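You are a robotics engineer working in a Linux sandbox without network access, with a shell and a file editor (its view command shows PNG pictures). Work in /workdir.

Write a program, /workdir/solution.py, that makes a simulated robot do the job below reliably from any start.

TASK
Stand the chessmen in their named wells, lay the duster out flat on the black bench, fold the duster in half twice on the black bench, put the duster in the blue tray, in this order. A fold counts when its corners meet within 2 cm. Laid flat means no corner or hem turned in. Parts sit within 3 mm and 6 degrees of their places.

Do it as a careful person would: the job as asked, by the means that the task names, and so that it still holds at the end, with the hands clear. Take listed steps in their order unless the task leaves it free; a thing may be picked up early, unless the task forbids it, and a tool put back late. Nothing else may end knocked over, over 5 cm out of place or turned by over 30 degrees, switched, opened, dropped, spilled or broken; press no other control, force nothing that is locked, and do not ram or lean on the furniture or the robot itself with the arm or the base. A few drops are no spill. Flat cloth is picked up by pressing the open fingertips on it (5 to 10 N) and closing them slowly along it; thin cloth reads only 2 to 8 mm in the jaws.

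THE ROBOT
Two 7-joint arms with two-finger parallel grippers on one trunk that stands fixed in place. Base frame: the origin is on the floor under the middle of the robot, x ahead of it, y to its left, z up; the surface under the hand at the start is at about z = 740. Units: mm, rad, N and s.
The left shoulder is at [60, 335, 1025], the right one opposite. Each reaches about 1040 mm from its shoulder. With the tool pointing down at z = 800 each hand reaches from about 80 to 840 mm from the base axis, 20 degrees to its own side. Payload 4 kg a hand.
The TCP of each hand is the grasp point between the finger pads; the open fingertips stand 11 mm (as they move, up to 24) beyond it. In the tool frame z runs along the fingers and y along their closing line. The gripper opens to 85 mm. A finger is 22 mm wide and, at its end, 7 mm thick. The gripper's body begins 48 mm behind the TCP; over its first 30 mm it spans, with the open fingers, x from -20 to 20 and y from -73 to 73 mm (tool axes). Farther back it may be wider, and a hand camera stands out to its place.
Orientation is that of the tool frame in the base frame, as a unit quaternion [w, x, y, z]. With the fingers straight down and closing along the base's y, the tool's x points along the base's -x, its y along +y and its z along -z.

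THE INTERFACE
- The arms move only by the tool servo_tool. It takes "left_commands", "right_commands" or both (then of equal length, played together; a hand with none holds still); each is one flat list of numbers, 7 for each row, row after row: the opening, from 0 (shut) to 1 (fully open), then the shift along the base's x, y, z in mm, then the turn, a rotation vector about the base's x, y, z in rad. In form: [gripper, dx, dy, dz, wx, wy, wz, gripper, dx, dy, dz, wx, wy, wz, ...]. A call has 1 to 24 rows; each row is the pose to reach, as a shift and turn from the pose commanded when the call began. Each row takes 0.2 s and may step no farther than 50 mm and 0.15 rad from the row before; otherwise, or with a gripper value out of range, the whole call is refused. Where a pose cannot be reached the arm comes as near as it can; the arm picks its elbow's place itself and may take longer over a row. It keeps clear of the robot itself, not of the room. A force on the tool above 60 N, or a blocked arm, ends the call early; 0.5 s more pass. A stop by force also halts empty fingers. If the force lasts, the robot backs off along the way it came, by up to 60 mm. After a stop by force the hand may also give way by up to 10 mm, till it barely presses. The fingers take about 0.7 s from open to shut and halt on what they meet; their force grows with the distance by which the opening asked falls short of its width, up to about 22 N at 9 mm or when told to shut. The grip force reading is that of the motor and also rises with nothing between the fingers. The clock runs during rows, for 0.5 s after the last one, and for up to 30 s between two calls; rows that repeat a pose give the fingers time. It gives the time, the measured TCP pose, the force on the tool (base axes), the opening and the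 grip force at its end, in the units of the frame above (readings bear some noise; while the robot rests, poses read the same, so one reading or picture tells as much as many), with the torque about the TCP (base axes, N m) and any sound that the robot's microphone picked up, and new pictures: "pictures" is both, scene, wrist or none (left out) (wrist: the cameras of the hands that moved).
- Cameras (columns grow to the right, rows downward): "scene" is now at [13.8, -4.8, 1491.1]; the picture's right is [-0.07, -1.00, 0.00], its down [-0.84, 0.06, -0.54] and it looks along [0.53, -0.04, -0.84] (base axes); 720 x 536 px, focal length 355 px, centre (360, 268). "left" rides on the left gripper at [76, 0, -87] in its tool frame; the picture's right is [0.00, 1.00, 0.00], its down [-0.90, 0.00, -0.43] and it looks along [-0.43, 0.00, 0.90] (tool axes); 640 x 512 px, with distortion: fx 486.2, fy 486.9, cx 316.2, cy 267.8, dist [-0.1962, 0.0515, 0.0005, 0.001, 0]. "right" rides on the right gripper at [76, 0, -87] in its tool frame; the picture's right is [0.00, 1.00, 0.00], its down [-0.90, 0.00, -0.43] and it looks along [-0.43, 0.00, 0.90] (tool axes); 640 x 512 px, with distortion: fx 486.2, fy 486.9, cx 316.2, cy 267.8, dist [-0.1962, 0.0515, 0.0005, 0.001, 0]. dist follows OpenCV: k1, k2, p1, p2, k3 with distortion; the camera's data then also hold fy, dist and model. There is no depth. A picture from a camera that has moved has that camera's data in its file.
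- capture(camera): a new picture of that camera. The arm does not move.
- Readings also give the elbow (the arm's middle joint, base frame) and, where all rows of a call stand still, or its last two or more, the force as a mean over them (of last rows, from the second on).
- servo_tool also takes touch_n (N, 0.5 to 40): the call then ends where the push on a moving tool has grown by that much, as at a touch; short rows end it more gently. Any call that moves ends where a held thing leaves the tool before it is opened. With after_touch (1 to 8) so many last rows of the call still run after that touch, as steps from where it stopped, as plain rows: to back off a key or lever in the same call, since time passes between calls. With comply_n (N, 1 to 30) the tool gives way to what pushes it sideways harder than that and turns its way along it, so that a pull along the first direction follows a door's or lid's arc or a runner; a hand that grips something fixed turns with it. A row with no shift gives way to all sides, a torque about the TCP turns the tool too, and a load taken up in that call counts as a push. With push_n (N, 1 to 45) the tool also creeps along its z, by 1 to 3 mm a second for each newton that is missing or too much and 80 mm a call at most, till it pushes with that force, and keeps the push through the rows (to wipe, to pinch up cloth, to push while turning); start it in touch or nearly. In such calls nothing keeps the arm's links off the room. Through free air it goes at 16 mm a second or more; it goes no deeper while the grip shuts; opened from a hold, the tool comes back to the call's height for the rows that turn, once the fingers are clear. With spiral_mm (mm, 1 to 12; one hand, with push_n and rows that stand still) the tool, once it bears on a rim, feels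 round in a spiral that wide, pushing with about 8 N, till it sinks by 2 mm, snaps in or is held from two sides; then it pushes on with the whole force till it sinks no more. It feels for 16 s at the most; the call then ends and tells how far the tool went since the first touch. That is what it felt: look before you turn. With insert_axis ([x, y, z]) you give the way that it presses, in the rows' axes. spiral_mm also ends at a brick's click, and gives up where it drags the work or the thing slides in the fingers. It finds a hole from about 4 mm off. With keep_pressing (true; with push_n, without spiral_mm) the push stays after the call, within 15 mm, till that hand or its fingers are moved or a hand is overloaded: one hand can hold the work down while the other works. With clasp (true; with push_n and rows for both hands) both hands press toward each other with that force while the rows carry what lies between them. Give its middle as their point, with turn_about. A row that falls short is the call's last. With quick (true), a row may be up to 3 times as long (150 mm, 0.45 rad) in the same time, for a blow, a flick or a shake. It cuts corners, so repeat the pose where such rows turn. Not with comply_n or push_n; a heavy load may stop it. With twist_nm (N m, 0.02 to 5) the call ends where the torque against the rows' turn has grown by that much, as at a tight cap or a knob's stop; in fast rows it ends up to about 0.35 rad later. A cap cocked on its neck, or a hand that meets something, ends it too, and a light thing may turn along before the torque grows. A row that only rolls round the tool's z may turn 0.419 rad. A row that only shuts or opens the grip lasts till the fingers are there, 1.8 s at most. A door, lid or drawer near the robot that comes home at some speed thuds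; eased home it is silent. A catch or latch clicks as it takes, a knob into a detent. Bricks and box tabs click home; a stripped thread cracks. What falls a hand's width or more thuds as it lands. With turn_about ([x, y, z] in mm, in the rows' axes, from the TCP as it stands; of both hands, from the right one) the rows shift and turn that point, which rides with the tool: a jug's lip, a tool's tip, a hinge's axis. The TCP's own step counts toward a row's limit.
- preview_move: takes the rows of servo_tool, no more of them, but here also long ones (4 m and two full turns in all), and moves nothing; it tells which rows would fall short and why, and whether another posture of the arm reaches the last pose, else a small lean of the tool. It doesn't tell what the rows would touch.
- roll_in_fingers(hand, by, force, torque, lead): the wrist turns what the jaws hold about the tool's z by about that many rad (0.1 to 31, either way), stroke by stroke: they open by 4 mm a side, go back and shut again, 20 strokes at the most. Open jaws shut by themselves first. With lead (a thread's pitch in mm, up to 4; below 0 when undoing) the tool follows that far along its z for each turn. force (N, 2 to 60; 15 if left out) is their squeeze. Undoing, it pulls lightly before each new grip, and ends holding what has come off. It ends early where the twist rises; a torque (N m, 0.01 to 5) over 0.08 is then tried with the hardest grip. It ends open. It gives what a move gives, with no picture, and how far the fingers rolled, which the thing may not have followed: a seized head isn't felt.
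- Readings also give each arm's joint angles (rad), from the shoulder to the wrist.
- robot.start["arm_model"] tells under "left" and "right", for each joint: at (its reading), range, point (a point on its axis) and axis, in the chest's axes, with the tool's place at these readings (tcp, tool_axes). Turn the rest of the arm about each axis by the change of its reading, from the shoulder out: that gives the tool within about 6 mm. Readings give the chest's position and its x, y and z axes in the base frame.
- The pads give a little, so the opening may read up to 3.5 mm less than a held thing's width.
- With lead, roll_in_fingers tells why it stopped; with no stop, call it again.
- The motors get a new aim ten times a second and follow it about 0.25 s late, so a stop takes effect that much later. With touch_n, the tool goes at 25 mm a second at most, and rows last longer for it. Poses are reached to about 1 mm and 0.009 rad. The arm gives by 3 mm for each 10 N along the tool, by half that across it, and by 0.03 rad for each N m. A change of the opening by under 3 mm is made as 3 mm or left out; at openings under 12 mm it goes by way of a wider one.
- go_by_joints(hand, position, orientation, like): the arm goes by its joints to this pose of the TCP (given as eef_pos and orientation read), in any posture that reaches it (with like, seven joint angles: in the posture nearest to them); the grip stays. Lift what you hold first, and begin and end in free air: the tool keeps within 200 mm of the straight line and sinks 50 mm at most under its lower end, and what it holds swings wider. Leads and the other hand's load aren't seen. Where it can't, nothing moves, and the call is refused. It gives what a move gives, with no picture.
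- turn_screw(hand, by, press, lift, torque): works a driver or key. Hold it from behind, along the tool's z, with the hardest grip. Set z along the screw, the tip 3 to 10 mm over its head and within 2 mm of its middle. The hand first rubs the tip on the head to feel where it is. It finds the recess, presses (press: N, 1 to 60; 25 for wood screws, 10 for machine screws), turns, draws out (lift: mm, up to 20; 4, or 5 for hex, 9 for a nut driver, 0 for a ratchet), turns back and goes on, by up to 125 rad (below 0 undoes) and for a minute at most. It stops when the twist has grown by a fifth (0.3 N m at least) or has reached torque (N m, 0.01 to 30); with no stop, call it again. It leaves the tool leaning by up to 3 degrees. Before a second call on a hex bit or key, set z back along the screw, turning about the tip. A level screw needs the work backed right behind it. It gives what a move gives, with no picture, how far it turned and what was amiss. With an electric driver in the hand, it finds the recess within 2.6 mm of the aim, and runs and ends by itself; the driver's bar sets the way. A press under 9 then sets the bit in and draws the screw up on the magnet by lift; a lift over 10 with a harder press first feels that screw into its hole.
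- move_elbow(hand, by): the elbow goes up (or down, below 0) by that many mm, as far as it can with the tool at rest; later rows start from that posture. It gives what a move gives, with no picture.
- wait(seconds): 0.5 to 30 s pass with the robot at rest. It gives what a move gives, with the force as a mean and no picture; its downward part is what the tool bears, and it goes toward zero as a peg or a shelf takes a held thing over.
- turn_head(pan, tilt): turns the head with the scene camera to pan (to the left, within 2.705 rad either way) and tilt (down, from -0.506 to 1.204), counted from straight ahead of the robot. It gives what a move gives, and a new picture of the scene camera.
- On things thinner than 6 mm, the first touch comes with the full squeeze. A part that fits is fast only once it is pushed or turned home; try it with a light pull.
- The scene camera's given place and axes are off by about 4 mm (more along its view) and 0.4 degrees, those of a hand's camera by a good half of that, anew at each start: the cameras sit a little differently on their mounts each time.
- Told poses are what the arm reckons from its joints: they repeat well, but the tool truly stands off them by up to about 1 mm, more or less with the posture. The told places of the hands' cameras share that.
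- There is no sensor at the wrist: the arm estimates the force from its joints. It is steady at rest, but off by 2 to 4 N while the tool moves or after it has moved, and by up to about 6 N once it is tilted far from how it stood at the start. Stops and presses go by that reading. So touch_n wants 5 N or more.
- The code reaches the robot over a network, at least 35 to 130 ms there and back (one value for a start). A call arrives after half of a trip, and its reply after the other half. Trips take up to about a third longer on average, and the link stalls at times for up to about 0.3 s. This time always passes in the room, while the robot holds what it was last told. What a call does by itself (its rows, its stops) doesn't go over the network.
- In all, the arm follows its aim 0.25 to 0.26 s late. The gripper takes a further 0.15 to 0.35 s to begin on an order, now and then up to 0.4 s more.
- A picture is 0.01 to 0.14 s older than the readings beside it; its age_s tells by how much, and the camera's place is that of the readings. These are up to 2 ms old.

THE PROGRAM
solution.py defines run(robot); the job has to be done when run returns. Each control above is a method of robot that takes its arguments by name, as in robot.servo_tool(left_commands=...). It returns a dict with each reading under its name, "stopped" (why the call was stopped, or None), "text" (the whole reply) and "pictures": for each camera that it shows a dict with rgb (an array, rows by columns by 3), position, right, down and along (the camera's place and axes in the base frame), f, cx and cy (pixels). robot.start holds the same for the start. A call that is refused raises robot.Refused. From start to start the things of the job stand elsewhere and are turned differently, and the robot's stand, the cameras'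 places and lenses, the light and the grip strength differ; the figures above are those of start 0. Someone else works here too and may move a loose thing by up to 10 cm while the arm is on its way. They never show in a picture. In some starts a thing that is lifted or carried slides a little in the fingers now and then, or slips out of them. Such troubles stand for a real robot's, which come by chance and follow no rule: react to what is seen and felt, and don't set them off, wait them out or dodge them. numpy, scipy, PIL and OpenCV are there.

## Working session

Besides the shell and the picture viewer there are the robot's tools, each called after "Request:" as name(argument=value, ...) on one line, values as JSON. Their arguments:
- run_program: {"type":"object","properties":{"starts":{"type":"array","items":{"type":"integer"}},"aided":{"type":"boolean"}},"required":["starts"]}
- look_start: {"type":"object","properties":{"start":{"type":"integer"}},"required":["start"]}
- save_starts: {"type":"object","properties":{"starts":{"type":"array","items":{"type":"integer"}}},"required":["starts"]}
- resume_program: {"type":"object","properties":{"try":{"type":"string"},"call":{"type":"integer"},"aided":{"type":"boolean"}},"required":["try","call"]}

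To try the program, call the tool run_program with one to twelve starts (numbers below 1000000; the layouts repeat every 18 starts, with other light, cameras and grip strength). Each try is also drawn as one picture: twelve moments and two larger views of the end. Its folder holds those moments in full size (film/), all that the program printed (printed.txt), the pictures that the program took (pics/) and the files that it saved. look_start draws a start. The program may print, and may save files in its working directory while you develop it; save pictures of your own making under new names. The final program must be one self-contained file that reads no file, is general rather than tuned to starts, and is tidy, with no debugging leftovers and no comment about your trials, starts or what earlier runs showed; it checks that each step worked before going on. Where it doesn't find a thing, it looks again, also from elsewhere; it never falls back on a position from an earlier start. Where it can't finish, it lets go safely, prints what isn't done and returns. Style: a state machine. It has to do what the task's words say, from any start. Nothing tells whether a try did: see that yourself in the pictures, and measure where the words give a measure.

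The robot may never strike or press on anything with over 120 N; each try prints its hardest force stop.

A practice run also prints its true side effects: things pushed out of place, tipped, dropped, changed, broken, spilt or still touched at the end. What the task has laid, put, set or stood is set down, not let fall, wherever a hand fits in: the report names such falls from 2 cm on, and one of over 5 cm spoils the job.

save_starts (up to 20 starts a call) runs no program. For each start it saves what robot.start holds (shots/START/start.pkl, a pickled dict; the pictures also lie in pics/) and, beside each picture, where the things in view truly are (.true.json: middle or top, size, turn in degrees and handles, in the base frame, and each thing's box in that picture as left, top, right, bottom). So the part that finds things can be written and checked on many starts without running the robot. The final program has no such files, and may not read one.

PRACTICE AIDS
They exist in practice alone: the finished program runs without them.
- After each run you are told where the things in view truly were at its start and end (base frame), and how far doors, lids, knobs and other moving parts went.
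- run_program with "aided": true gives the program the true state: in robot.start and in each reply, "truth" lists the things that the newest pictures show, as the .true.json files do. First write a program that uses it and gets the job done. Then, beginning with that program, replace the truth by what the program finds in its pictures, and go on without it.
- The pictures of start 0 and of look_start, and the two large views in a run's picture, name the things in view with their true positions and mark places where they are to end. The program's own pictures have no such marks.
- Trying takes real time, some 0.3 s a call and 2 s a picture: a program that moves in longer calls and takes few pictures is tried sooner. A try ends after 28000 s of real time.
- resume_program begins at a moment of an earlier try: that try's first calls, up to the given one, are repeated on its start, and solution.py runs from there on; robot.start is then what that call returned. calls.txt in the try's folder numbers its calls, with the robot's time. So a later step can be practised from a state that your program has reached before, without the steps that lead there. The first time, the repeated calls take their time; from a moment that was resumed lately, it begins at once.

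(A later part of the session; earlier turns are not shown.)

```bash
cd /workdir && cat src/a_head.py src/z_job.py src/j_workplace.py
```

```text
"""Stand the chessmen in their wells, then lay out, fold and put away the duster.

Units are mm, rad and N, in the robot's base frame. The job is a state machine (class Job);
every state looks before it acts and checks its own result.
"""
import contextlib
import copy
import itertools

import cv2
import numpy as np
from scipy import ndimage
from scipy.optimize import least_squares, linear_sum_assignment
from scipy.spatial.transform import Rotation

UP = np.array([0.0, 0.0, 1.0])
BENCH_Z = 740.0


class Setback(Exception):
    """A step did not work; the state machine looks again and retries."""


# ---------------------------------------------------------------- geometry

def unit(v):
    v = np.asarray(v, float)
    return v / max(np.linalg.norm(v), 1e-9)


def wrap(angle, period=2 * np.pi):
    return (angle + period / 2) % period - period / 2


def heading(angle):
    return np.array([np.cos(angle), np.sin(angle)])


def bearing(v):
    return float(np.arctan2(v[1], v[0]))


def left_of(v):
    return np.array([-v[1], v[0]])


def at_height(xy, z):
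    """Points in the plane, lifted to height z."""
    xy = np.asarray(xy, float)[..., :2]
    return np.concatenate([xy, np.broadcast_to(z, xy.shape[:-1])[..., None]], -1)


def turn(rotvec):
    return Rotation.from_rotvec(rotvec).as_matrix()


def turn_z(angle):
    return turn([0.0, 0.0, angle])


def rotvec_of(matrix):
    return Rotation.from_matrix(matrix).as_rotvec()


TOOL_DOWN = np.diag([-1.0, 1.0, -1.0])


def tool_frame(yaw, lean=0.0):
    """Fingers down, the camera looking toward `yaw`; `lean` swings the fingers that way too."""
    return turn_z(yaw) @ TOOL_DOWN @ turn([0.0, -lean, 0.0])


def swing_and_yaw(frame):
    """Splits a tool frame into a swing away from straight down and a yaw."""
    axis = np.cross(-UP, frame[:, 2])
    swing = unit(axis) * np.arctan2(np.linalg.norm(axis), -frame[2, 2])
    return swing, bearing(-(turn(-swing) @ frame)[:, 0])



# ---------------------------------------------------------------- the whole job

PATIENCE = 7  # setbacks in a row after which a part of the job is given up
MISREADINGS = (ValueError, IndexError, np.linalg.LinAlgError, cv2.error)


class Job(Chess, Cloth):
    """The state machine. A state is a method that returns the next state, or None at the end of its part."""

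    def __init__(self, robot):
        super().__init__(robot)
        self.clearings = 0

    def prepare(self):
        """Finds the bench's edge and the things on it, and measures the tray."""
        self.park()
        self.front = find_front_edge(self.body.aim_head((480, -100, BENCH_Z)))
        self.survey_bench()
        self.calibrate_on_tray()

    def clear_stand(self):
        """Takes the duster out of the way if it lies against the stand or keeps a chessman from being taken."""
        found = self.survey_bench()
        if self.heap is None or self.failures > 1:
            self.heap = None
            shape = self.examine_at(middle_of(self.spot_duster()))
            near = [np.linalg.norm(shape.outline - place, axis=1).min() < 60 for place in self.loose_places()]
            hinders = self.failures > 3 and (any(near) or len(self.men) < len(WELLS))
            flog('clear?',found and self.stand.distance(shape.outline).min(),near) #DBG
            if self.clearings < 3 and (not found or self.stand.distance(shape.outline).min() < 12 or hinders):
                self.move_duster()
                self.clearings += 1
                return self.clear_stand
            self.heap = shape.surface
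            self.park(self.right)
        return self.look_closer(found)

    def recover(self):
        """Sets down whatever the hands hold and raises them."""
        if self.held and self.left.opening < 4:
            self.held = None
        try:
            if self.held:
                self.put_aside()
            self.put_down()
        except Setback as setback:
            print(f'Letting go on the spot: {setback}.')
            self.let_go()
        apart = at_height(self.left.position - self.right.position, 0)
        aside = max(280 - np.linalg.norm(apart), 0) / 2 * unit(apart)
        rises = {arm: max(BENCH_Z + 175 - arm.position[2], 0) * UP for arm in self.body.arms}
        if any(rise.any() for rise in rises.values()) or aside.any():
            shares = [(t, 0) for t in np.arange(1, 7) / 6] + [(1, t) for t in np.arange(1, 5) / 4]
            self.body.servo({arm: [[arm.grip / FULL_OPENING, *up * rise + out * arm.side * aside, 0, 0, 0] for up, out in shares]
                             for arm, rise in rises.items()})
        for arm in self.body.arms:
            arm.straighten()

    def let_go(self):
        """Lowers the hands that hold something till they touch, and opens them."""
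        holding = self.holding()
        if holding:
            drop = min(arm.fingertips[2] for arm in holding) - BENCH_Z - 5
            rows = [[0, 0, 0, -depth, 0, 0, 0] for depth in np.linspace(0, drop, 24)]
            self.body.servo({arm: rows for arm in holding}, touch_n=7)
        for arm in holding:
            arm.set_grip(arm.opening + 20)
        self.held = None

    def work(self, first, most_states):
        """Runs the states from `first` on, and again after each setback. Tells whether they came to their end."""
        state, self.failures = first, 0
        for _ in range(most_states):
            try:
                flog('STATE',state.__name__,'t',self.body.readings['t'],'rt',_time.time()-_T0) #DBG
                save_state(self,state) #DBG
                state = state()
            except (Setback, *MISREADINGS) as setback:
                print(f'Setback in {state.__name__}: {setback}.')
                setback_log(self,setback) #DBG
                state, self.failures = first, self.failures + 1
                with contextlib.suppress(Setback):
                    self.recover()
            if state is None or self.failures > PATIENCE:
                break
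        with contextlib.suppress(Setback):
            self.recover()
        return state is None

    def run(self):
        chess_done = duster_done = False
        if self.work(self.prepare, 10):
            self.work(self.clear_stand, 150)
            duster_done = self.work(self.find_duster, 160)
            chess_done = self.work(self.survey, 50)
        with contextlib.suppress(Setback):
            self.park()
        if not chess_done:
            print(f'Not done: only {len(self.seated)} of the {len(WELLS)} chessmen are seen to stand in their wells.')
        if not duster_done:
            print('Not done: the duster does not lie in the tray, laid flat and folded twice.')
        if chess_done and duster_done:
            print('Done.')


def run(robot):
    Job(robot).run()

# ---------------------------------------------------------------- the workplace

CAMERA_IN_TOOL = np.array([76.0, 0.0, -87.0])


class Workplace:
    """What is known about the bench, and safe ways over it."""

    def __init__(self, robot):
        self.body = Body(robot)
        self.left, self.right = self.body.arms
        self.front = self.stand = self.leaflet = self.tray = None
        self.labels = None   # the name of each well
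        self.seated = set()  # the wells that have their chessmen
        self.loose = []      # the other chessmen
        self.spots = []      # red things that are not recognised yet
        self.heap = None     # points on the duster, while it is only in the way
        self.failures = 0    # setbacks since the job last got on
        self.chance = np.random.default_rng(0)

    def whim(self, more=0):
        """A cost by chance that grows with the failures, so that a plan that failed is not just repeated."""
        return self.chance.uniform(0, min(self.failures + more, 4))

    def seated_man(self, well):
        return Man(KINDS[self.labels[well]], self.stand.place(WELLS[well], WELL_FLOOR), turn_z(self.stand.yaw))

    @property
    def men(self):
        return self.loose + [self.seated_man(well) for well in self.seated]

    def loose_places(self):
        return [man.middle[:2] for man in self.loose] + self.spots

    def others(self, man):
        return [other for other in self.men if not man or np.linalg.norm(other.middle - man.middle) > 10]

    def obstacles(self, but=None):
        """Points on everything that the hands must keep clear of."""
        points = [np.zeros((0, 3)), *(man.envelope for man in self.others(but))]
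        points += [Man(KINDS['KING'], at_height(spot, BENCH_Z), np.eye(3)).envelope for spot in self.spots]
        if self.stand:
            points.append(self.stand.place(Plan(-Stand.half, Stand.half + 1, 10).points.reshape(-1, 2)))
        if self.leaflet:
            points.append(self.leaflet.points)
        if self.tray:
            points.append(self.tray.place(edge_model(Tray.half, 0)[0][::2]))
        if self.heap is not None:
            points.append(self.heap)
        return np.concatenate(points)

    def travel(self, arm, goal, frame, load=None, step=45.0):
        """Goes up, over and down to a pose, at the lowest height that is clear.

        `load` holds points of what is carried, in the tool frame.
        """
        goal, start, points = np.asarray(goal, float), arm.position, self.obstacles()
        outward = unit((start + goal)[:2] / 2 - arm.shoulder[:2])

        def safe(position, row_frame):
            if (not 250 < arm.posture(position, row_frame)[0] < 728
                    or lowest_point(position, row_frame, arm.grip) < BENCH_Z + 14
                    or hand_clearance(position, row_frame, arm.grip, points) < 14):
                return False
            if load is None:
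                return True
            carried = position + load @ row_frame.T
            near = points[np.linalg.norm(points - carried.mean(0), axis=1) < 80]
            return (carried[:, 2].min() > BENCH_Z + 14
                    and np.linalg.norm(near[:, None] - carried, axis=2).min(initial=np.inf) > 14)

        lowest = min(start[2], goal[2])
        for rise, bow in itertools.product(np.arange(0, 330, 20), (0, 70)):
            height = lowest + rise
            first, last = at_height(start, max(height, start[2])), at_height(goal, max(height, goal[2]))
            across = [(last, frame)]
            if bow:
                across.insert(0, ((first + last) / 2 + at_height(bow * outward, 0), None))
            if all(safe(*row[1:]) for row in arm.path(across, 25.0, start=first)):
                ends = [(first, None)] if first[2] > start[2] + 1 else []
                return arm.move(*ends, *across, *([(goal, frame)] if last[2] > goal[2] + 1 else []), step=step)
        raise Setback(f'there is no clear way for the {arm.name} hand')

    def park(self, *arms):
        """Takes the hands out of the head camera's view of the bench."""
        for arm in arms or self.body.arms:
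            place = np.array([380.0, 560.0 if arm is self.left else -480.0, 1060.0])
            if np.linalg.norm(arm.position - place) > 20:
                self.travel(arm, place, tool_frame(arm.side * np.pi / 2))
                arm.straighten()

    def look_poses(self, arm, target, distance, slant, yaws, lean=0.0):
        """Hand poses (yaw, position, frame) from which its camera sees the target `slant` off the vertical."""
        points, poses = self.obstacles(), []
        for yaw in yaws:
            frame = tool_frame(yaw, max(slant - 0.42, lean))
            eye = target + distance * at_height(-np.sin(slant) * heading(yaw), np.cos(slant))
            position = eye - frame @ CAMERA_IN_TOOL
            if arm.can_reach(position, frame) and hand_clearance(position, frame, arm.grip, points) > 18:
                poses.append((yaw, position, frame))
        return poses

    def effort(self, arm, position, frame):
        """A measure of how far the wrist must turn for a pose, and of how near its limit it gets."""
        roll = arm.posture(position, frame)[2]
        return abs(roll - arm.roll) + 4 * max(abs(roll - np.pi) - 2.3, 0)

    def look_down(self, arm, target, distance):
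        """A view of a place from above, and what the fingers hide in it; None if it is out of reach."""
        arm.grip = FULL_OPENING
        poses = self.look_poses(arm, target, distance, 0.1, np.arange(12) * np.pi / 6, lean=-0.3)
        if not poses:
            return None
        self.travel(arm, *min(poses, key=lambda pose: self.effort(arm, *pose[1:]) + 2 * self.whim())[1:])
        view = self.body.look(arm.name)
        return view, fingers_in(view, arm)

    def overviews(self, point):
        """Views of the bench, each with what the robot hides in it: first the head's, then the hands'."""
        self.park()
        for aside in (0, 0.4, -0.4):
            view = self.body.aim_head(turn_z(aside) @ at_height(point, BENCH_Z))
            yield view, arms_in(view, self.body.arms)
        for arm in self.body.arms[::1 if point[1] > 0 else -1]:
            for x, y in ((400, 480), (620, 480), (620, 110), (400, 110)):
                sight = self.look_down(arm, np.array([x, arm.side * y, BENCH_Z]), 470)
                if sight:
                    yield sight
            self.park(arm)

    def known_red(self, view, margin, but=None):
        return grow(silhouette(view, [part for man in self.others(but) for part in man.parts]), margin)

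    def note_stand(self, view, hidden):
        """Looks for the stand in an overview, and notes it if it is new or has moved."""
        if self.leaflet:
            hidden = hidden | silhouette(view, [self.leaflet.solid]) & ~silhouette(view, [self.stand.solid] if self.stand else [])
        stand, strength = search_stand(view, hidden, (250, -350), (850, 700))
        flog('stand seen',stand.pose,strength) #DBG
        if strength > 0.3 and not self.stand:
            self.stand = stand
        elif strength > 0.3 and np.linalg.norm(stand.centre - self.stand.centre) > 20:
            self.stand = Stand(*stand.centre, self.stand.yaw + wrap(stand.yaw - self.stand.yaw, np.pi))
        return strength > 0.3

    def note_red(self, view, hidden):
        """Forgets the loose chessmen that an overview shows to be gone, and notes new red things."""
        red, shown = red_mask(view) & ~hidden, view.valid & ~hidden
        if self.leaflet:
            printed = silhouette(view, [self.leaflet.solid])
            red &= ~(printed & grow(white_mask(view, hidden), 3)) & ~ndimage.binary_erosion(printed, iterations=8)
        slack = 0.012 * view.f
        missing = shown & ~grow(red | yellow_mask(view), slack)
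        self.loose = [man for man in self.loose
                      if np.sum(missing[outline := silhouette(view, man.parts)]) <= 0.3 * outline.sum()]
        for spot in red_spots(view, red & ~self.known_red(view, slack)):
            if all(np.linalg.norm(spot - other) > 30 for other in self.spots):
                self.spots.append(spot)
        flog('red',len(self.loose),len(self.seated),'spots',np.array(self.spots)) #DBG

    def survey_bench(self):
        """Looks for the leaflet, the stand and the chessmen; the more has failed, the farther it looks."""
        self.spots, found = [], False
        for count, (view, hidden) in enumerate(self.overviews((480, 170))):
            found = found or self.note_stand(view, hidden)
            if count < 3 and not self.leaflet:
                self.leaflet = find_leaflet(view, hidden | grow(silhouette(view, [self.stand.solid] if found else []), 3))
            self.note_red(view, hidden)
            if found and (len(self.men) + len(self.spots) >= len(WELLS) or count >= 4 * (self.failures - 1)):
                break
        return found
```

```bash
cd /workdir && for s in 21 36 48 58 60; do echo "== $s"; grep -nE "SETBACK|SHAKE OFF|SWING FIRST|TRAY MOVED|^lane" runs/062_start$s/log.txt | cut -c1-220; done; cat dev/dbg.py | head -120
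```

```text
== 21
184:lane [452.0, -103.0, 0.0] 0.0 -232.0 209.29 1.01
== 36
184:lane [430.0, -152.0, 0.0] 0.0 -204.0 259.29 0.9
497:SETBACK Setback('the left hand did not arrive: stopped in row 13 (right hand): the force on the tool passed its limit at 60 N (the readings are from after the stop); the commanded pose is now the measured one') t 135
504:lane [430.0, -152.0, 0.0] 0.0 -204.0 259.29 0.9
== 48
45:SETBACK Setback('the left hand did not arrive: stopped in row 11 (left hand): the held thing left the tool; the commanded pose is now the measured one') t 109.2 call 58
203:lane [420.0, -166.0, 0.0] 0.0 -204.0 232.61 1.87
371:  SHAKE OFF 3.24
460:SETBACK Setback('the fingers did not get all the layers') t 1201.0 call 652
466:lane [420.0, -166.0, 0.0] 0.0 -204.0 232.61 1.88
514:  SHAKE OFF 2.6
599:  SHAKE OFF 2.72
== 58
185:lane [442.0, -47.0, 0.0] 0.0 -218.0 238.82 0.61
316:SETBACK Setback('the fingers did not get all the layers') t 806.2 call 465
321:lane [442.0, -47.0, 0.0] 0.0 -218.0 238.82 0.61
336:SETBACK Setback('the fingers did not get all the layers') t 858.8 call 492
342:lane [442.0, -47.0, 0.0] 0.0 -218.0 238.82 0.61
== 60
177:lane [472.0, -138.0, 0.0] 0.0 -260.0 257.48 0.37
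237:SETBACK Setback('the left hand did not arrive: stopped in row 4 (right hand): the held thing left the tool; the commanded pose is now the measured one') t 463.6 call 312
242:lane [472.0, -138.0, 0.0] 0.0 -260.0 257.48 0.37
425:  SWING FIRST
597:  SHAKE OFF 12.0

# ---- DEV ONLY
import time as _time, json as _json
_T0=_time.time()
def log(*a):
    print(*[np.round(v,1).tolist() if isinstance(v,np.ndarray) else (round(float(v),2) if isinstance(v,(float,np.floating)) else v) for v in a],flush=True)
def brief(arm,tag=''):
    r=arm.body.readings; log(tag,'t',r['t'],arm.name[0],arm.position,'F',arm.reading('contact_force'),'o',arm.opening,'g',arm.reading('grip_force'),(r['stopped'] or '')[:40],'rt',round(_time.time()-_T0))
def truth(body,name='duster',cam='scene'):
    if cam: body.look(cam)
    out=[t for t in body.readings.get('truth',[]) if t['name']==name]
    if name=='duster':
        if not out: return None
        t=out[0]; log('duster',np.array(t['own_corners']).astype(int).tolist(),'open',t['lies_open'],'top',t['top_z'],'t',body.readings['t'],'rt',round(_time.time()-_T0)); return np.array(t['own_corners'],float)
    return out
def loadpic(path):
    path=path[:-4] if path.endswith('.png') else path
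    d=_json.load(open(path+'.json')); d['rgb']=cv2.imread(path+'.png')[:,:,::-1].copy(); return d
def crop(path,size=90,out=450):
    v=View(loadpic(path)); bl=blobs(yellow_mask(v))
    if not bl: return cv2.resize(v.rgb,(out,out))
    c=((bl[0].min(0)+bl[0].max(0))/2).astype(int); size=max(size,int(np.ptp(bl[0],axis=0).max()/2+10))
    im=cv2.copyMakeBorder(v.rgb,500,500,500,500,cv2.BORDER_CONSTANT)[c[1]+500-size:c[1]+500+size,c[0]+500-size:c[0]+500+size]
    im=cv2.resize(im,(out,out),interpolation=cv2.INTER_CUBIC); p=path.split('/'); cv2.putText(im,p[-3][-7:]+' '+p[-1][:5],(3,14),0,.5,(0,255,0),1); return im
def sheet(ims,cols=4,out='pics/m.png'):
    ims=list(ims)
    while len(ims)%cols: ims.append(ims[0]*0)
    cv2.imwrite(out,np.vstack([np.hstack(ims[i:i+cols]) for i in range(0,len(ims),cols)])[:,:,::-1])
import pickle as _pickle
_LOG=[]; _N=[0]
def flog(*a):
    if not _LOG: _LOG.append(open('log.txt','w'))
    print(*[np.round(v,1).tolist() if isinstance(v,np.ndarray) else (round(float(v),2) if isinstance(v,(float,np.floating)) else v) for v in a],file=_LOG[0],flush=True)
def true_duster(body):
    t=[t for t in body.readings.get('truth') or [] if t['name']=='duster']
    return t[0] if t else None
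_TR=[]
def trace(body,control,arguments):
    if not _TR: _TR.append(open('trace.txt','w')); _TR.append(0)
    _TR[1]+=1; r=body.readings; f=lambda k,n=0:' '.join(f'{v:.{n}f}' for v in np.atleast_1d(r.get(k,0)))
    print(_TR[1],f"{r['t']:.1f}",control[:7],*[f'{k}={v}' for k,v in arguments.items() if 'comm' not in k and np.isscalar(v)],*[f"|{a[0]} {f(a+'_eef_pos',1)} F {f(a+'_contact_force',1)} o {f(a+'_opening',1)} q {f(a+'_joint angles',1)}" for a in ('left','right')],(r.get('stopped') or '')[:70],file=_TR[0],flush=True)
def draw_shape(shape,views,C=None,marks=(),half=220):
    p=Plan(shape.centre-half,shape.centre+half+.5,1.); H=shape.plan.value(shape.height,p.points); M=shape.covers(p.points)
    v=views[0]; im=v.sample(v.rgb,at_height(p.points,CLOTH_Z+ndimage.gaussian_filter(H,3)*M)).astype(np.uint8)
    col=cv2.applyColorMap(np.clip(np.sqrt((np.maximum(H,-1)+1)/45)*255,0,255).astype(np.uint8),cv2.COLORMAP_TURBO)[...,::-1]*M[...,None]
    out=[]
    for k,im in enumerate((im,col)):
        im=im[::-1,::-1].astype(np.uint8).copy(); Q=lambda q:tuple(int(v) for v in np.array(im.shape[1::-1])-1-np.round(p.pixels(q)))
        if C is not None:
            for c in C: cv2.circle(im,Q(c),5,(0,255,0) if c[2]<745 else (255,255,255),1)
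        if k:
            for t in shape.tips()[:6]: cv2.putText(im,f'{t.doubt:.0f}',Q(t.place-14*t.inward-[5,-5]),0,.55,(255,255,255),2)
        else: cv2.putText(im,f'c {shape.centre[0]:.0f},{shape.centre[1]:.0f} a{shape.area/SIDE**2:.2f}',(4,2*half-6),0,.5,(255,255,255),1)
        out.append(im[:2*half,:2*half])
    return np.vstack(out)
def dump(job,centre):
    views,hidden=job.last_views
    t=true_duster(job.body); C=np.array(t['own_corners']) if t else None; s=job.shape
    flog('scan',_N[0],'area',s.area/SIDE**2,'floor',s.floor,'true',t and t['lies_open'],C,'t',job.body.readings['t'],'rt',_time.time()-_T0)
    for tip in s.tips()[:6]: flog('   tip',tip.place,tip.doubt,np.round(tip.marks,2).tolist(),'true' if C is not None and np.linalg.norm(C-at_height(tip.place,741),axis=1).min()<7 else '')
    cv2.imwrite(f'scan{_N[0]:02d}.png',draw_shape(s,views,C)[:,:,::-1])
    _pickle.dump(dict(centre=centre,truth=t,views=[dict(jpg=cv2.imencode('.jpg',v.rgb,[1,97])[1],valid=np.packbits(v.valid),hidden=np.packbits(h),f=v.f,centre=v.centre,position=v.position,axes=v.axes) for v,h in zip(views,hidden)]),open(f'scan{_N[0]:02d}.pkl','wb')); _N[0]+=1
def load_scan(path):
    d=_pickle.load(open(path,'rb')); views=[]; hidden=[]
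    for q in d['views']:
        v=View.__new__(View); v.rgb=cv2.imdecode(q['jpg'],1); sh=v.rgb.shape[:2]; un=lambda a:np.unpackbits(a)[:sh[0]*sh[1]].reshape(sh)>0
        v.valid=un(q['valid']); v.f,v.centre,v.position,v.axes=q['f'],q['centre'],q['position'],q['axes']; views.append(v); hidden.append(un(q['hidden']))
    return views,hidden,d['centre'],d['truth']
def SNAP(job,txt,arm=None): pass
def dump_views(name,views,hidden,**more):
    _pickle.dump(dict(centre=more,truth=None,views=[dict(jpg=cv2.imencode('.jpg',v.rgb,[1,97])[1],valid=np.packbits(v.valid),hidden=np.packbits(h),f=v.f,centre=v.centre,position=v.position,axes=v.axes) for v,h in zip(views,hidden)]),open(name,'wb'))
def setback_log(job,e):
    import traceback
    flog('SETBACK',repr(e),'t',job.body.readings['t'],'call',_TR and _TR[1])
    if not isinstance(e,Setback): flog(traceback.format_exc()); raise SystemExit(traceback.format_exc()[-700:])
    for t in job.body.readings.get('truth') or []:
        if t['name'].startswith('red') and t.get('tilt'): flog('   true',t)
def run_pics(run,cam='left'):
    """call number -> picture path"""
    import glob,re
    calls=[int(l.split()[0]) for l in open(f'runs/{run}/trace.txt') if f'camera={cam}' in l]
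    files=[f for f in sorted(glob.glob(f'runs/{run}/pics/*_{cam}.png'),key=lambda f:int(f.split('/')[-1].split('_')[0])) if '/000_' not in f]
    return dict(zip(calls,files))
def run_view(run,call,cam='left',err=None):
    """view, and an arm stand-in, from a finished run"""
    import types
    pic=loadpic(run_pics(run,cam)[call]); v=View(pic,err)
    l=[l for l in open(f'runs/{run}/trace.txt') if l.split()[0]==str(call)][0].split('|')[1 if cam=='left' else 2].split()
    C=np.array([[0,1,0],[-.902,0,-.431],[-.431,0,.902]]).T
    arm=types.SimpleNamespace(position=np.array(l[1:4],float),opening=float(l[l.index('o')+1]),frame=Rotation.from_matrix(v.told[1]@C.T).as_matrix())
    return v,arm
def overlay(red,man,size=300,gain=1.):
    v=red.view; px=v.project(man.place(man.rim(v))); c=((px.min(0)+px.max(0))/2).astype(int); s=int(np.ptp(px,axis=0).max()/2+15)
    im=np.clip(v.rgb*gain,0,255).astype(np.uint8); im[~red.clear]//=2
    cut=lambda a:cv2.resize(cv2.copyMakeBorder(a,400,400,400,400,0)[c[1]+400-s:c[1]+400+s,c[0]+400-s:c[0]+400+s],(size,size),interpolation=cv2.INTER_CUBIC)
    im=cut(im); m=cut(red.distance)<0; im[m^ndimage.binary_erosion(m)]=(0,160,255)
    for p in (px-c+s+.5)*size/2/s: cv2.circle(im,tuple(int(x) for x in p),1,(0,255,0),-1)
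    return im
def hold_log(job,man,seen,deep):
    arm=job.left; T=[t for t in job.body.readings.get('truth') or [] if t['name']=='red '+man.kind.name.lower()]
    t=min(T,key=lambda t:np.linalg.norm(t['centre']-man.middle)) if T else None
    flog('  in hand',_TR[1],man.kind.name,(seen.position-man.position)@arm.frame,seen.misfit,seen.swelling,'deep',(deep.position-man.position)@arm.frame,deep.misfit,'o',arm.opening,'TRUE',*(((t['centre']-arm.position)@arm.frame,(t['centre']-seen.middle)@arm.frame,t['tilt']) if t else ()))
import builtins as _b
def print(*a,**k):
    if not k and a and str(a[0]).startswith(('Setback in','Letting')): return flog(*a) if a[0].startswith('Let') else None
    _b.print(*a,**k)
def save_state(job,state):
    f=lambda a:None if a is None else np.round(np.array(a,float),5).tolist()
    d=dict(call=_TR and _TR[1],state=state.__name__,front=f(job.front),stand=f(job.stand and job.stand.pose),tray=f(job.tray and job.tray.pose),labels=job.labels and list(job.labels),seated=[int(w) for w in job.seated],
        lane=job.lane and f([*job.lane.pose,job.lane.front,job.lane.back]),creases=f(job.creases),expected=f(job.expected),leaflet=job.leaflet and f(job.leaflet.solid[:2,:2]),mount={k:f(v) for k,v in job.body.mount_errors.items()})
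    open('states.txt','a').write(_json.dumps(d)+'\n')
def restore(robot,d):
    job=Job(robot); job.front=d['front']; job.stand=Stand(*d['stand']); job.tray=Tray(*d['tray']); job.labels=d['labels']; job.seated=set(d['seated'])
    if d['lane']: job.lane=Plate(*d['lane'][:3]); job.lane.front,job.lane.back=d['lane'][3:]
    job.creases=[np.array(c) for c in d['creases']]; job.expected=np.array(d['expected']); job.body.mount_errors={k:np.array(v) for k,v in d['mount'].items()}
    if d['leaflet']: job.leaflet=Leaflet(*np.array(d['leaflet']))
    for a in job.body.arms:
        if a.opening<8: a.grip=0.0
    return job
```

```bash
cd /workdir && cat src/h_duster.py; cat dev/seq2.py dev/zoom.py dev/snaps.py dev/gaps.py
```

```text
# ---------------------------------------------------------------- the duster's shape

SIDE = 290.0
FLAT_SIDE = 293.0  # as its outline measures when it lies flat
CLOTH_Z = BENCH_Z + 1.0


def fit_line(points):
    """A point on the best line, its direction (first point to last) and the points' scatter."""
    middle = points.mean(0)
    direction = np.linalg.svd(points - middle, full_matrices=False)[2][0]
    direction *= np.sign(direction @ (points[-1] - points[0])) or 1
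    return middle, direction, np.std((points - middle) @ left_of(direction))


def crossing(a, along_a, b, along_b):
    slant = left_of(along_a) @ along_b
    return b + along_b * (left_of(along_a) @ (a - b)) / (slant if abs(slant) > 0.05 else 0.05)


class Spot:
    """A place on the duster's outline: a corner or a piece of hem, unless `doubt` is high."""

    def __init__(self, index, place, hems, marks, scales):
        self.index, self.place, self.hems, self.marks = index, place, hems, np.array(marks)
        self.inward = unit(left_of(hems[1] - hems[0]))
        self.is_tip = hems[0] @ hems[1] > -0.9
        self.doubt = float(np.sum(np.log1p((self.marks / scales) ** 2)) + self.is_tip * 10 * max(abs(marks[0]) - 0.3, 0))


def weave(view, yellow):
    """The cloth's fine texture, free of shading and of even contrast."""
    inside = ndimage.binary_erosion(yellow).astype(np.float32)
    shade = np.log(view.rgb[..., :2].mean(2, dtype=np.float32) + 10) * inside

    def smoothed(sigma):
        return cv2.GaussianBlur(shade, (0, 0), sigma) / (cv2.GaussianBlur(inside, (0, 0), sigma) + 1e-4)

    texture = (smoothed(0.8) - smoothed(2.8)) * inside
    return texture / np.sqrt(cv2.GaussianBlur(texture ** 2, (0, 0), 3.5) + 1e-5)


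class Stereo:
    """Several views of the duster; `hidden` marks for each what the fingers cover."""

    def __init__(self, views, hidden):
        self.views, self.masks = views, [yellow_mask(view) for view in views]
        self.layers = [np.dstack([weave(view, mask), signed_distance(mask | covered | ~view.valid),
                                  view.valid & ~covered]).astype(np.float32)
                       for view, mask, covered in zip(views, self.masks, hidden)]

    def compare(self, points):
        """For each point: how well the views agree on the weave there, how many pixels it lies
        outside the duster in any of them, and how many of them show it."""
        texture, outside, known = np.moveaxis(
            [view.sample(layer, points) for view, layer in zip(self.views, self.layers)], -1, 0)
        count, outside = known.sum(0), outside.max(0)
        agreement = (texture.sum(0) ** 2 - (texture ** 2).sum(0)) / np.maximum(count * (count - 1), 6)
        return agreement * ((outside <= 0) & (count > 1.5)), outside, count


class Shape:
    """The duster on the bench, from several views: its outline and its height everywhere."""

    def __init__(self, stereo, around):
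        places = np.concatenate([view.on_plane(np.argwhere(mask)[::20, ::-1], CLOTH_Z)[:, :2]
                                 for view, mask in zip(stereo.views, stereo.masks)])
        places = places[np.abs(places - around).max(1) < 330]
        if len(places) < 100:
            raise Setback('the duster is not to be seen')
        self.plan = plan = Plan(np.round(places.min(0)) - 25, np.round(places.max(0)) + 25, 1.0)
        levels = np.cumsum(np.linspace(1.2, 2.6, 42)) - 5.2
        matches, inside = [], np.zeros(plan.shape, bool)
        for level in levels:
            match, outside, count = stereo.compare(at_height(plan.points, CLOTH_Z + level))
            weight = cv2.GaussianBlur(np.float32((outside <= 0) & (count > 1.5)), (0, 0), 3.5) + 0.15
            match = (cv2.GaussianBlur(match, (0, 0), 3.5) + 0.4 * cv2.GaussianBlur(match, (0, 0), 9)) / weight
            matches.append(np.where(outside < 1.5, match, -1))
            inside |= (outside <= 0) & (count > 0.5 + (level > 2)) & (level > -1)
        found = blobs(inside, 2000)
        if not found:
            raise Setback('the duster is not to be seen')
        self.mask = np.zeros(plan.shape, bool)
        self.mask[found[0][:, 1], found[0][:, 0]] = True
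        self.mask = ndimage.binary_fill_holes(self.mask)
        self.area, self.centre = float(self.mask.sum()), plan.places(found[0].mean(0))
        self.outline = self._outline()
        self.height = self._height(np.array(matches), levels)
        chords = np.roll(self.outline, -6, 0) - np.roll(self.outline, 6, 0)
        bearings = np.arctan2(chords[:, 1], chords[:, 0])
        self.bend = wrap(np.roll(bearings, -6) - np.roll(bearings, 6))
        self.inward = heading(bearings + np.pi / 2).T
        self.rim = np.median([self.height_at(self.outline + depth * self.inward) for depth in (4, 8, 12)], 0)

    def _height(self, matches, levels):
        """The best matching level in each cell, counted from where the cloth lies lowest."""
        best = np.clip(matches.argmax(0), 1, len(levels) - 2)
        before, top, after = (np.take_along_axis(matches, best[None] + k, 0)[0] for k in (-1, 0, 1))
        between = np.clip(0.5 * (before - after) / np.minimum(before + after - 2 * top, -1e-6), -0.5, 0.5)
        height = cv2.medianBlur(np.interp(best + between, np.arange(len(levels)), levels).astype(np.float32), 5)
        core = ndimage.binary_erosion(self.mask, iterations=3)
        height = height[tuple(ndimage.distance_transform_edt(~core, return_distances=False, return_indices=True))]
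        low = height[core & (height < 2.0)]
        self.floor = float(np.percentile(low, 35)) if len(low) > 1500 else 0.0
        return height - self.floor

    def _outline(self):
        """The outline, counter-clockwise, a point to the millimetre."""
        contours, _ = cv2.findContours(self.mask.astype(np.uint8), cv2.RETR_EXTERNAL, cv2.CHAIN_APPROX_NONE)
        points = ndimage.gaussian_filter1d(self.plan.places(max(contours, key=len)[:, 0]), 1.0, 0, mode='wrap')
        if cv2.contourArea(points.astype(np.float32), True) < 0:
            points = points[::-1]
        loop = np.concatenate([points, points[:1]])
        marks = np.append(0, np.cumsum(np.linalg.norm(np.diff(loop, axis=0), axis=1)))
        return np.stack([np.interp(np.arange(0, marks[-1] - 0.5), marks, c) for c in loop.T], 1)

    def stretch(self, first, last):
        return self.outline[np.arange(first, last) % len(self.outline)]

    def covers(self, points):
        return self.plan.value(self.mask, points) > 0.5

    def height_at(self, points):
        return self.plan.value(self.height, points)

    @property
    def surface(self):
        sparse = self.mask[::6, ::6]
        return at_height(self.plan.points[::6, ::6][sparse], CLOTH_Z + self.height[::6, ::6][sparse])

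    def corners(self):
        """The corners of the four-sided figure that fits the outline, counter-clockwise."""
        corners = cv2.boxPoints(cv2.minAreaRect(self.outline.astype(np.float32))).astype(float)
        if cv2.contourArea(corners.astype(np.float32), True) < 0:
            corners = corners[::-1]
        for reach in (30, 14, 8):
            lines = []
            for a, b in zip(corners, np.roll(corners, -1, 0)):
                along = unit(b - a)
                run, off = (self.outline - a) @ along / np.linalg.norm(b - a), (self.outline - a) @ left_of(along)
                near = (np.abs(run - 0.5) < 0.42) & (np.abs(off) < reach)
                lines.append(fit_line(self.outline[near])[:2] if near.sum() > 30 else (a, along))
            corners = np.array([crossing(*lines[k - 1], *lines[k]) for k in range(4)])
        return corners

    def clear_of(self, creases, points, margins=(40, 40)):
        """Which of the points are farther than the margins from the creases on these sides."""
        clear, corners = np.ones(points.shape[:-1], bool), self.corners()
        for side, margin in zip(creases, margins):
            clear &= points @ side < (corners @ side).max() - margin
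        return clear

    def relief(self, creases, margins=(40, 40)):
        """How far the cloth stands above its low parts away from the creases: at the most, and on average."""
        cells = ndimage.binary_erosion(self.mask, iterations=4) & self.clear_of(creases, self.plan.points, margins)
        heights = np.append(self.height[cells], 0)
        top, low = np.percentile(heights, [99.5, 10])
        return top - low, heights.mean() - low

    def untidiness(self, creases):
        """Under one if the duster lies flat, or neatly folded with creases on these sides: its outline is
        then a full rectangle of the right size, sharp at the duster's own corners, and nothing stands up."""
        corners, folds = self.corners(), len(creases)
        sides = np.roll(corners, -1, 0) - corners
        lengths = np.linalg.norm(sides, axis=1)
        excess = np.sort(lengths) - FLAT_SIDE / np.array([(1, 1, 1, 1), (2, 2, 1, 1), (2, 2, 2, 2)][folds])
        beyond = np.max([(self.outline - a) @ -left_of(unit(side)) for a, side in zip(corners, sides)], 0)
        missing = np.linalg.norm(self.outline - corners[:, None], axis=2).min(1)
        skew = np.sum(sides * np.roll(sides, 1, 0), 1) / (lengths * np.roll(lengths, 1))
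        top, bulge = self.relief(creases)
        marks = [excess.max() / (11, 13, 8.5)[folds], -excess.min() / (11, 11, 20)[folds],
                 np.max(np.abs(beyond) / np.where(self.clear_of(creases, self.outline), (8, 8, 6.5)[folds], 16)),
                 np.max(missing / np.where(self.clear_of(creases, corners), (7, 8.5, 6)[folds], 22)),
                 np.abs(skew).max() / (0.1, 0.12, 0.18)[folds], top / (12, 11.5, 24)[folds],
                 (1 - 2 ** folds * self.area / FLAT_SIDE ** 2) / (0.009, 0.07, 0.13)[folds]]
        if folds == 2:  # the end of the first crease may stand up; a curled corner or a tuck underneath may not
            marks += [self.relief(creases, (85, 40))[0] / 10.5, bulge / 4.6]
        flog('  untidy',folds,np.round(marks,2).tolist(),lengths) #DBG
        return max(marks)

    def has_moved(self, view, hidden):
        """Whether a new view shows the duster elsewhere."""
        cells, heights = self.plan.points[self.mask], self.height[self.mask]
        points = np.concatenate([at_height(cells, CLOTH_Z + share * heights) for share in (0, 0.5, 1)])
        pixels = np.round(view.project(points)).astype(int)
        pixels = pixels[((pixels >= 0) & (pixels < view.valid.shape[::-1])).all(1)]
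        expected = np.zeros(view.valid.shape, bool)
        expected[pixels[:, 1], pixels[:, 0]] = True
        expected, yellow, clear = grow(expected, 3), yellow_mask(view), view.valid & ~grow(hidden, 14)
        wrong = (expected & ~grow(yellow, 16)) | (yellow & ~grow(expected, 12))
        flog('  moved?',np.sum(wrong & clear)/max(np.sum(expected & clear),1),np.sum(expected & clear)) #DBG
        return np.sum(wrong & clear) > 0.08 * np.sum(expected & clear) + 1500

    def tips(self):
        before = self.outline - np.roll(self.outline, 14, 0)
        after = np.roll(self.outline, -14, 0) - self.outline
        bend = wrap(np.arctan2(*after.T[::-1]) - np.arctan2(*before.T[::-1]))
        peaks = (bend == ndimage.maximum_filter1d(bend, 25, mode='wrap')) & (bend > 0.6)
        return sorted((self._tip(k) for k in np.flatnonzero(peaks)), key=lambda tip: tip.doubt)

    def _tip(self, k):
        sides = self.stretch(k - 30, k - 3)[::-1], self.stretch(k + 4, k + 31)
        (a, along_a, scatter_a), (b, along_b, scatter_b) = map(fit_line, sides)
        angle = np.arccos(np.clip(along_a @ along_b, -1, 1))
        rounding = np.linalg.norm(self.stretch(k - 4, k + 5) - crossing(a, along_a, b, along_b), axis=1).min()
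        steps = Plan((4, 4), (36, 36), 2).points.reshape(-1, 2)
        heights = self.height_at(self.outline[k] + steps[steps.sum(1) < 52] @ [along_a, along_b])
        marks = [angle - np.pi / 2, max(rounding - 1.5, 0), max(scatter_a, scatter_b),
                 max(np.median(heights), 0), np.subtract(*np.percentile(heights, [90, 10]))]
        return Spot(k, self.outline[k], (along_a, along_b), marks, [0.22, 1.6, 0.6, 2.5, 4.0])

    def hems(self):
        """Spots along the outline where it runs straight and low."""
        spots, steps = [], Plan((-18, 4), (19, 44), 2).points.reshape(-1, 2)
        for k in range(0, len(self.outline), 10):
            _, along, scatter = fit_line(self.stretch(k - 16, k + 17))
            heights = self.height_at(self.outline[k] + steps @ [along, left_of(along)])
            marks = [scatter, max(np.median(heights), 0), np.subtract(*np.percentile(heights, [90, 10]))]
            if scatter < 1.0 and self.rim[k] < 6:
                spots.append(Spot(k, self.outline[k], (-along, along), marks, [0.6, 2.5, 5.0]))
        return spots

    def joined(self, a, b):
        """Whether one smooth, low hem runs counter-clockwise from spot `a` to spot `b`."""
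        length = (b.index - a.index) % len(self.outline)
        between = (a.index + np.arange(16 * a.is_tip, length - 16 * b.is_tip)) % len(self.outline)
        return 40 < length < SIDE + 20 and np.abs(self.bend[between]).max() < 0.3 and np.median(self.rim[between]) < 3.2

    def folds_facing(self, way):
        """How many millimetres of the outline are folds that face this way or the opposite one."""
        return np.sum(np.clip((self.rim - 2) / 3, 0, 1) * (self.inward @ way) ** 4)
import re,sys,glob,json,numpy as np,cv2
# seq2.py RUN_startS[:first-last] ...: the scans in order, with the step that led to each
ims=[]
for arg in sys.argv[1:]:
    name,*r=arg.split(':'); lo,hi=map(int,r[0].split('-')) if r else (0,99); d=f'runs/{name}/'; info=[]
    for l in open(d+'log.txt'):
        w=l.split()
        if not w: continue
        if w[0]=='STATE' and w[1] not in('examine','spread'): info=[w[1][:6]]
        if w[0]=='spread': info=[w[3]]
        if w[0]=='stretched' and info: info+=[f'w{float(w[1]):.0f} T{float(w[2]):.1f} o{w[3]},{w[4]}']
        if w[:2]==['fit','in']: info+=[f'f{w[2]},{float(w[3]):.0f}']
        if w[0]=='scan' and w[1]!='by':
            if lo<=int(w[1])<=hi:
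                a=cv2.imread(d+f'scan{int(w[1]):02d}.png'); im=cv2.resize(np.vstack([a[20:420,20:-20],a[460:-20,20:-20]]),(228,456),interpolation=cv2.INTER_AREA); im=cv2.copyMakeBorder(im,30,0,0,0,0)
                cv2.putText(im,f'{name[9:]}-{w[1]} a{float(w[3])*100:.0f} '+' '.join(info[:1]+info[2:]),(3,12),0,.45,(255,255,255),1);cv2.putText(im,' '.join(info[1:2]),(3,27),0,.45,(255,255,255),1); ims.append(im)
            info=[]
n=min(8,len(ims))
while len(ims)%n: ims.append(ims[0]*0)
cv2.imwrite('pics/m.png',np.vstack([np.hstack(ims[i:i+n]) for i in range(0,len(ims),n)]))
import sys; sys.path.insert(0,'dev')
import lib; from lib import *
lib._LOG.append(open('/dev/null','w'))
# zoom.py RUN_startS:scan ... : enlarged picture and heights
ims=[]; half=int(sys.argv[1])
for a in sys.argv[2:]:
    run,n=a.split(':'); views,hidden,c,t=load_scan(f'runs/{run}/scan{int(n):02d}.pkl'); s=Shape(Stereo(views,hidden),c)
    im=draw_shape(s,views,np.array(t['own_corners']),half=half); im=cv2.resize(im,(380,760),interpolation=cv2.INTER_CUBIC); cv2.putText(im,a,(3,16),0,.55,(255,255,255),2); ims.append(im)
sheet(ims,min(len(ims),5))
import sys,glob,cv2,numpy as np
# snaps.py RUN [pattern]: one row per start with the snapshots and the scans after folds
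rows=[]
for d in sorted(glob.glob(f'runs/{sys.argv[1]}*'),key=lambda f:int(f.split('start')[1])):
    F=[f for f in sorted(glob.glob(d+'/snap*.png')) if len(sys.argv)<3 or any(k in f for k in sys.argv[2].split(','))]
    for f in F:
        im=cv2.imread(f); cv2.putText(im,d.split('start')[1],(3,194),0,.6,(0,255,0),2); rows.append(im)
n=6; rows=rows[:48]
while len(rows)%n: rows.append(rows[0]*0)
cv2.imwrite('pics/m.png',np.vstack([np.hstack(rows[i:i+n]) for i in range(0,len(rows),n)]))
import re,sys,glob,json,numpy as np
want=sys.argv[2] if len(sys.argv)>2 else 'second_fold'
for f in sorted(glob.glob(f'runs/{sys.argv[1]}_start*/log.txt'),key=lambda f:int(f.split('start')[1].split('/')[0])):
    L=open(f).read().splitlines(); st=None; hang=''
    for i,l in enumerate(L):
        w=l.split()
        if not w: continue
        if w[0]=='STATE' and w[1]!='examine': st=w[1]
        if w[0]=='hang': hang=' '.join(w[4:])
        if w[0]=='scan' and w[1]!='by' and st==want:
            C=np.array(json.loads(re.search(r'\[\[.*\]\]',l).group())); D=np.linalg.norm(C[:,None]-C,axis=2)
            u=[x for x in L[i:i+12] if 'untidy' in x][:1]
            ref=np.append(np.median(C[:,:2],0),740) if want!='first_fold' else np.array([0,0,740])
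            print(f[9:-8],'scan',w[1],hang,'gap',round(D.max() if want!='first_fold' else np.sort(D,1)[:,1].max()),(C-ref).round().astype(int).tolist(),u and u[0][11:]); st=None
```

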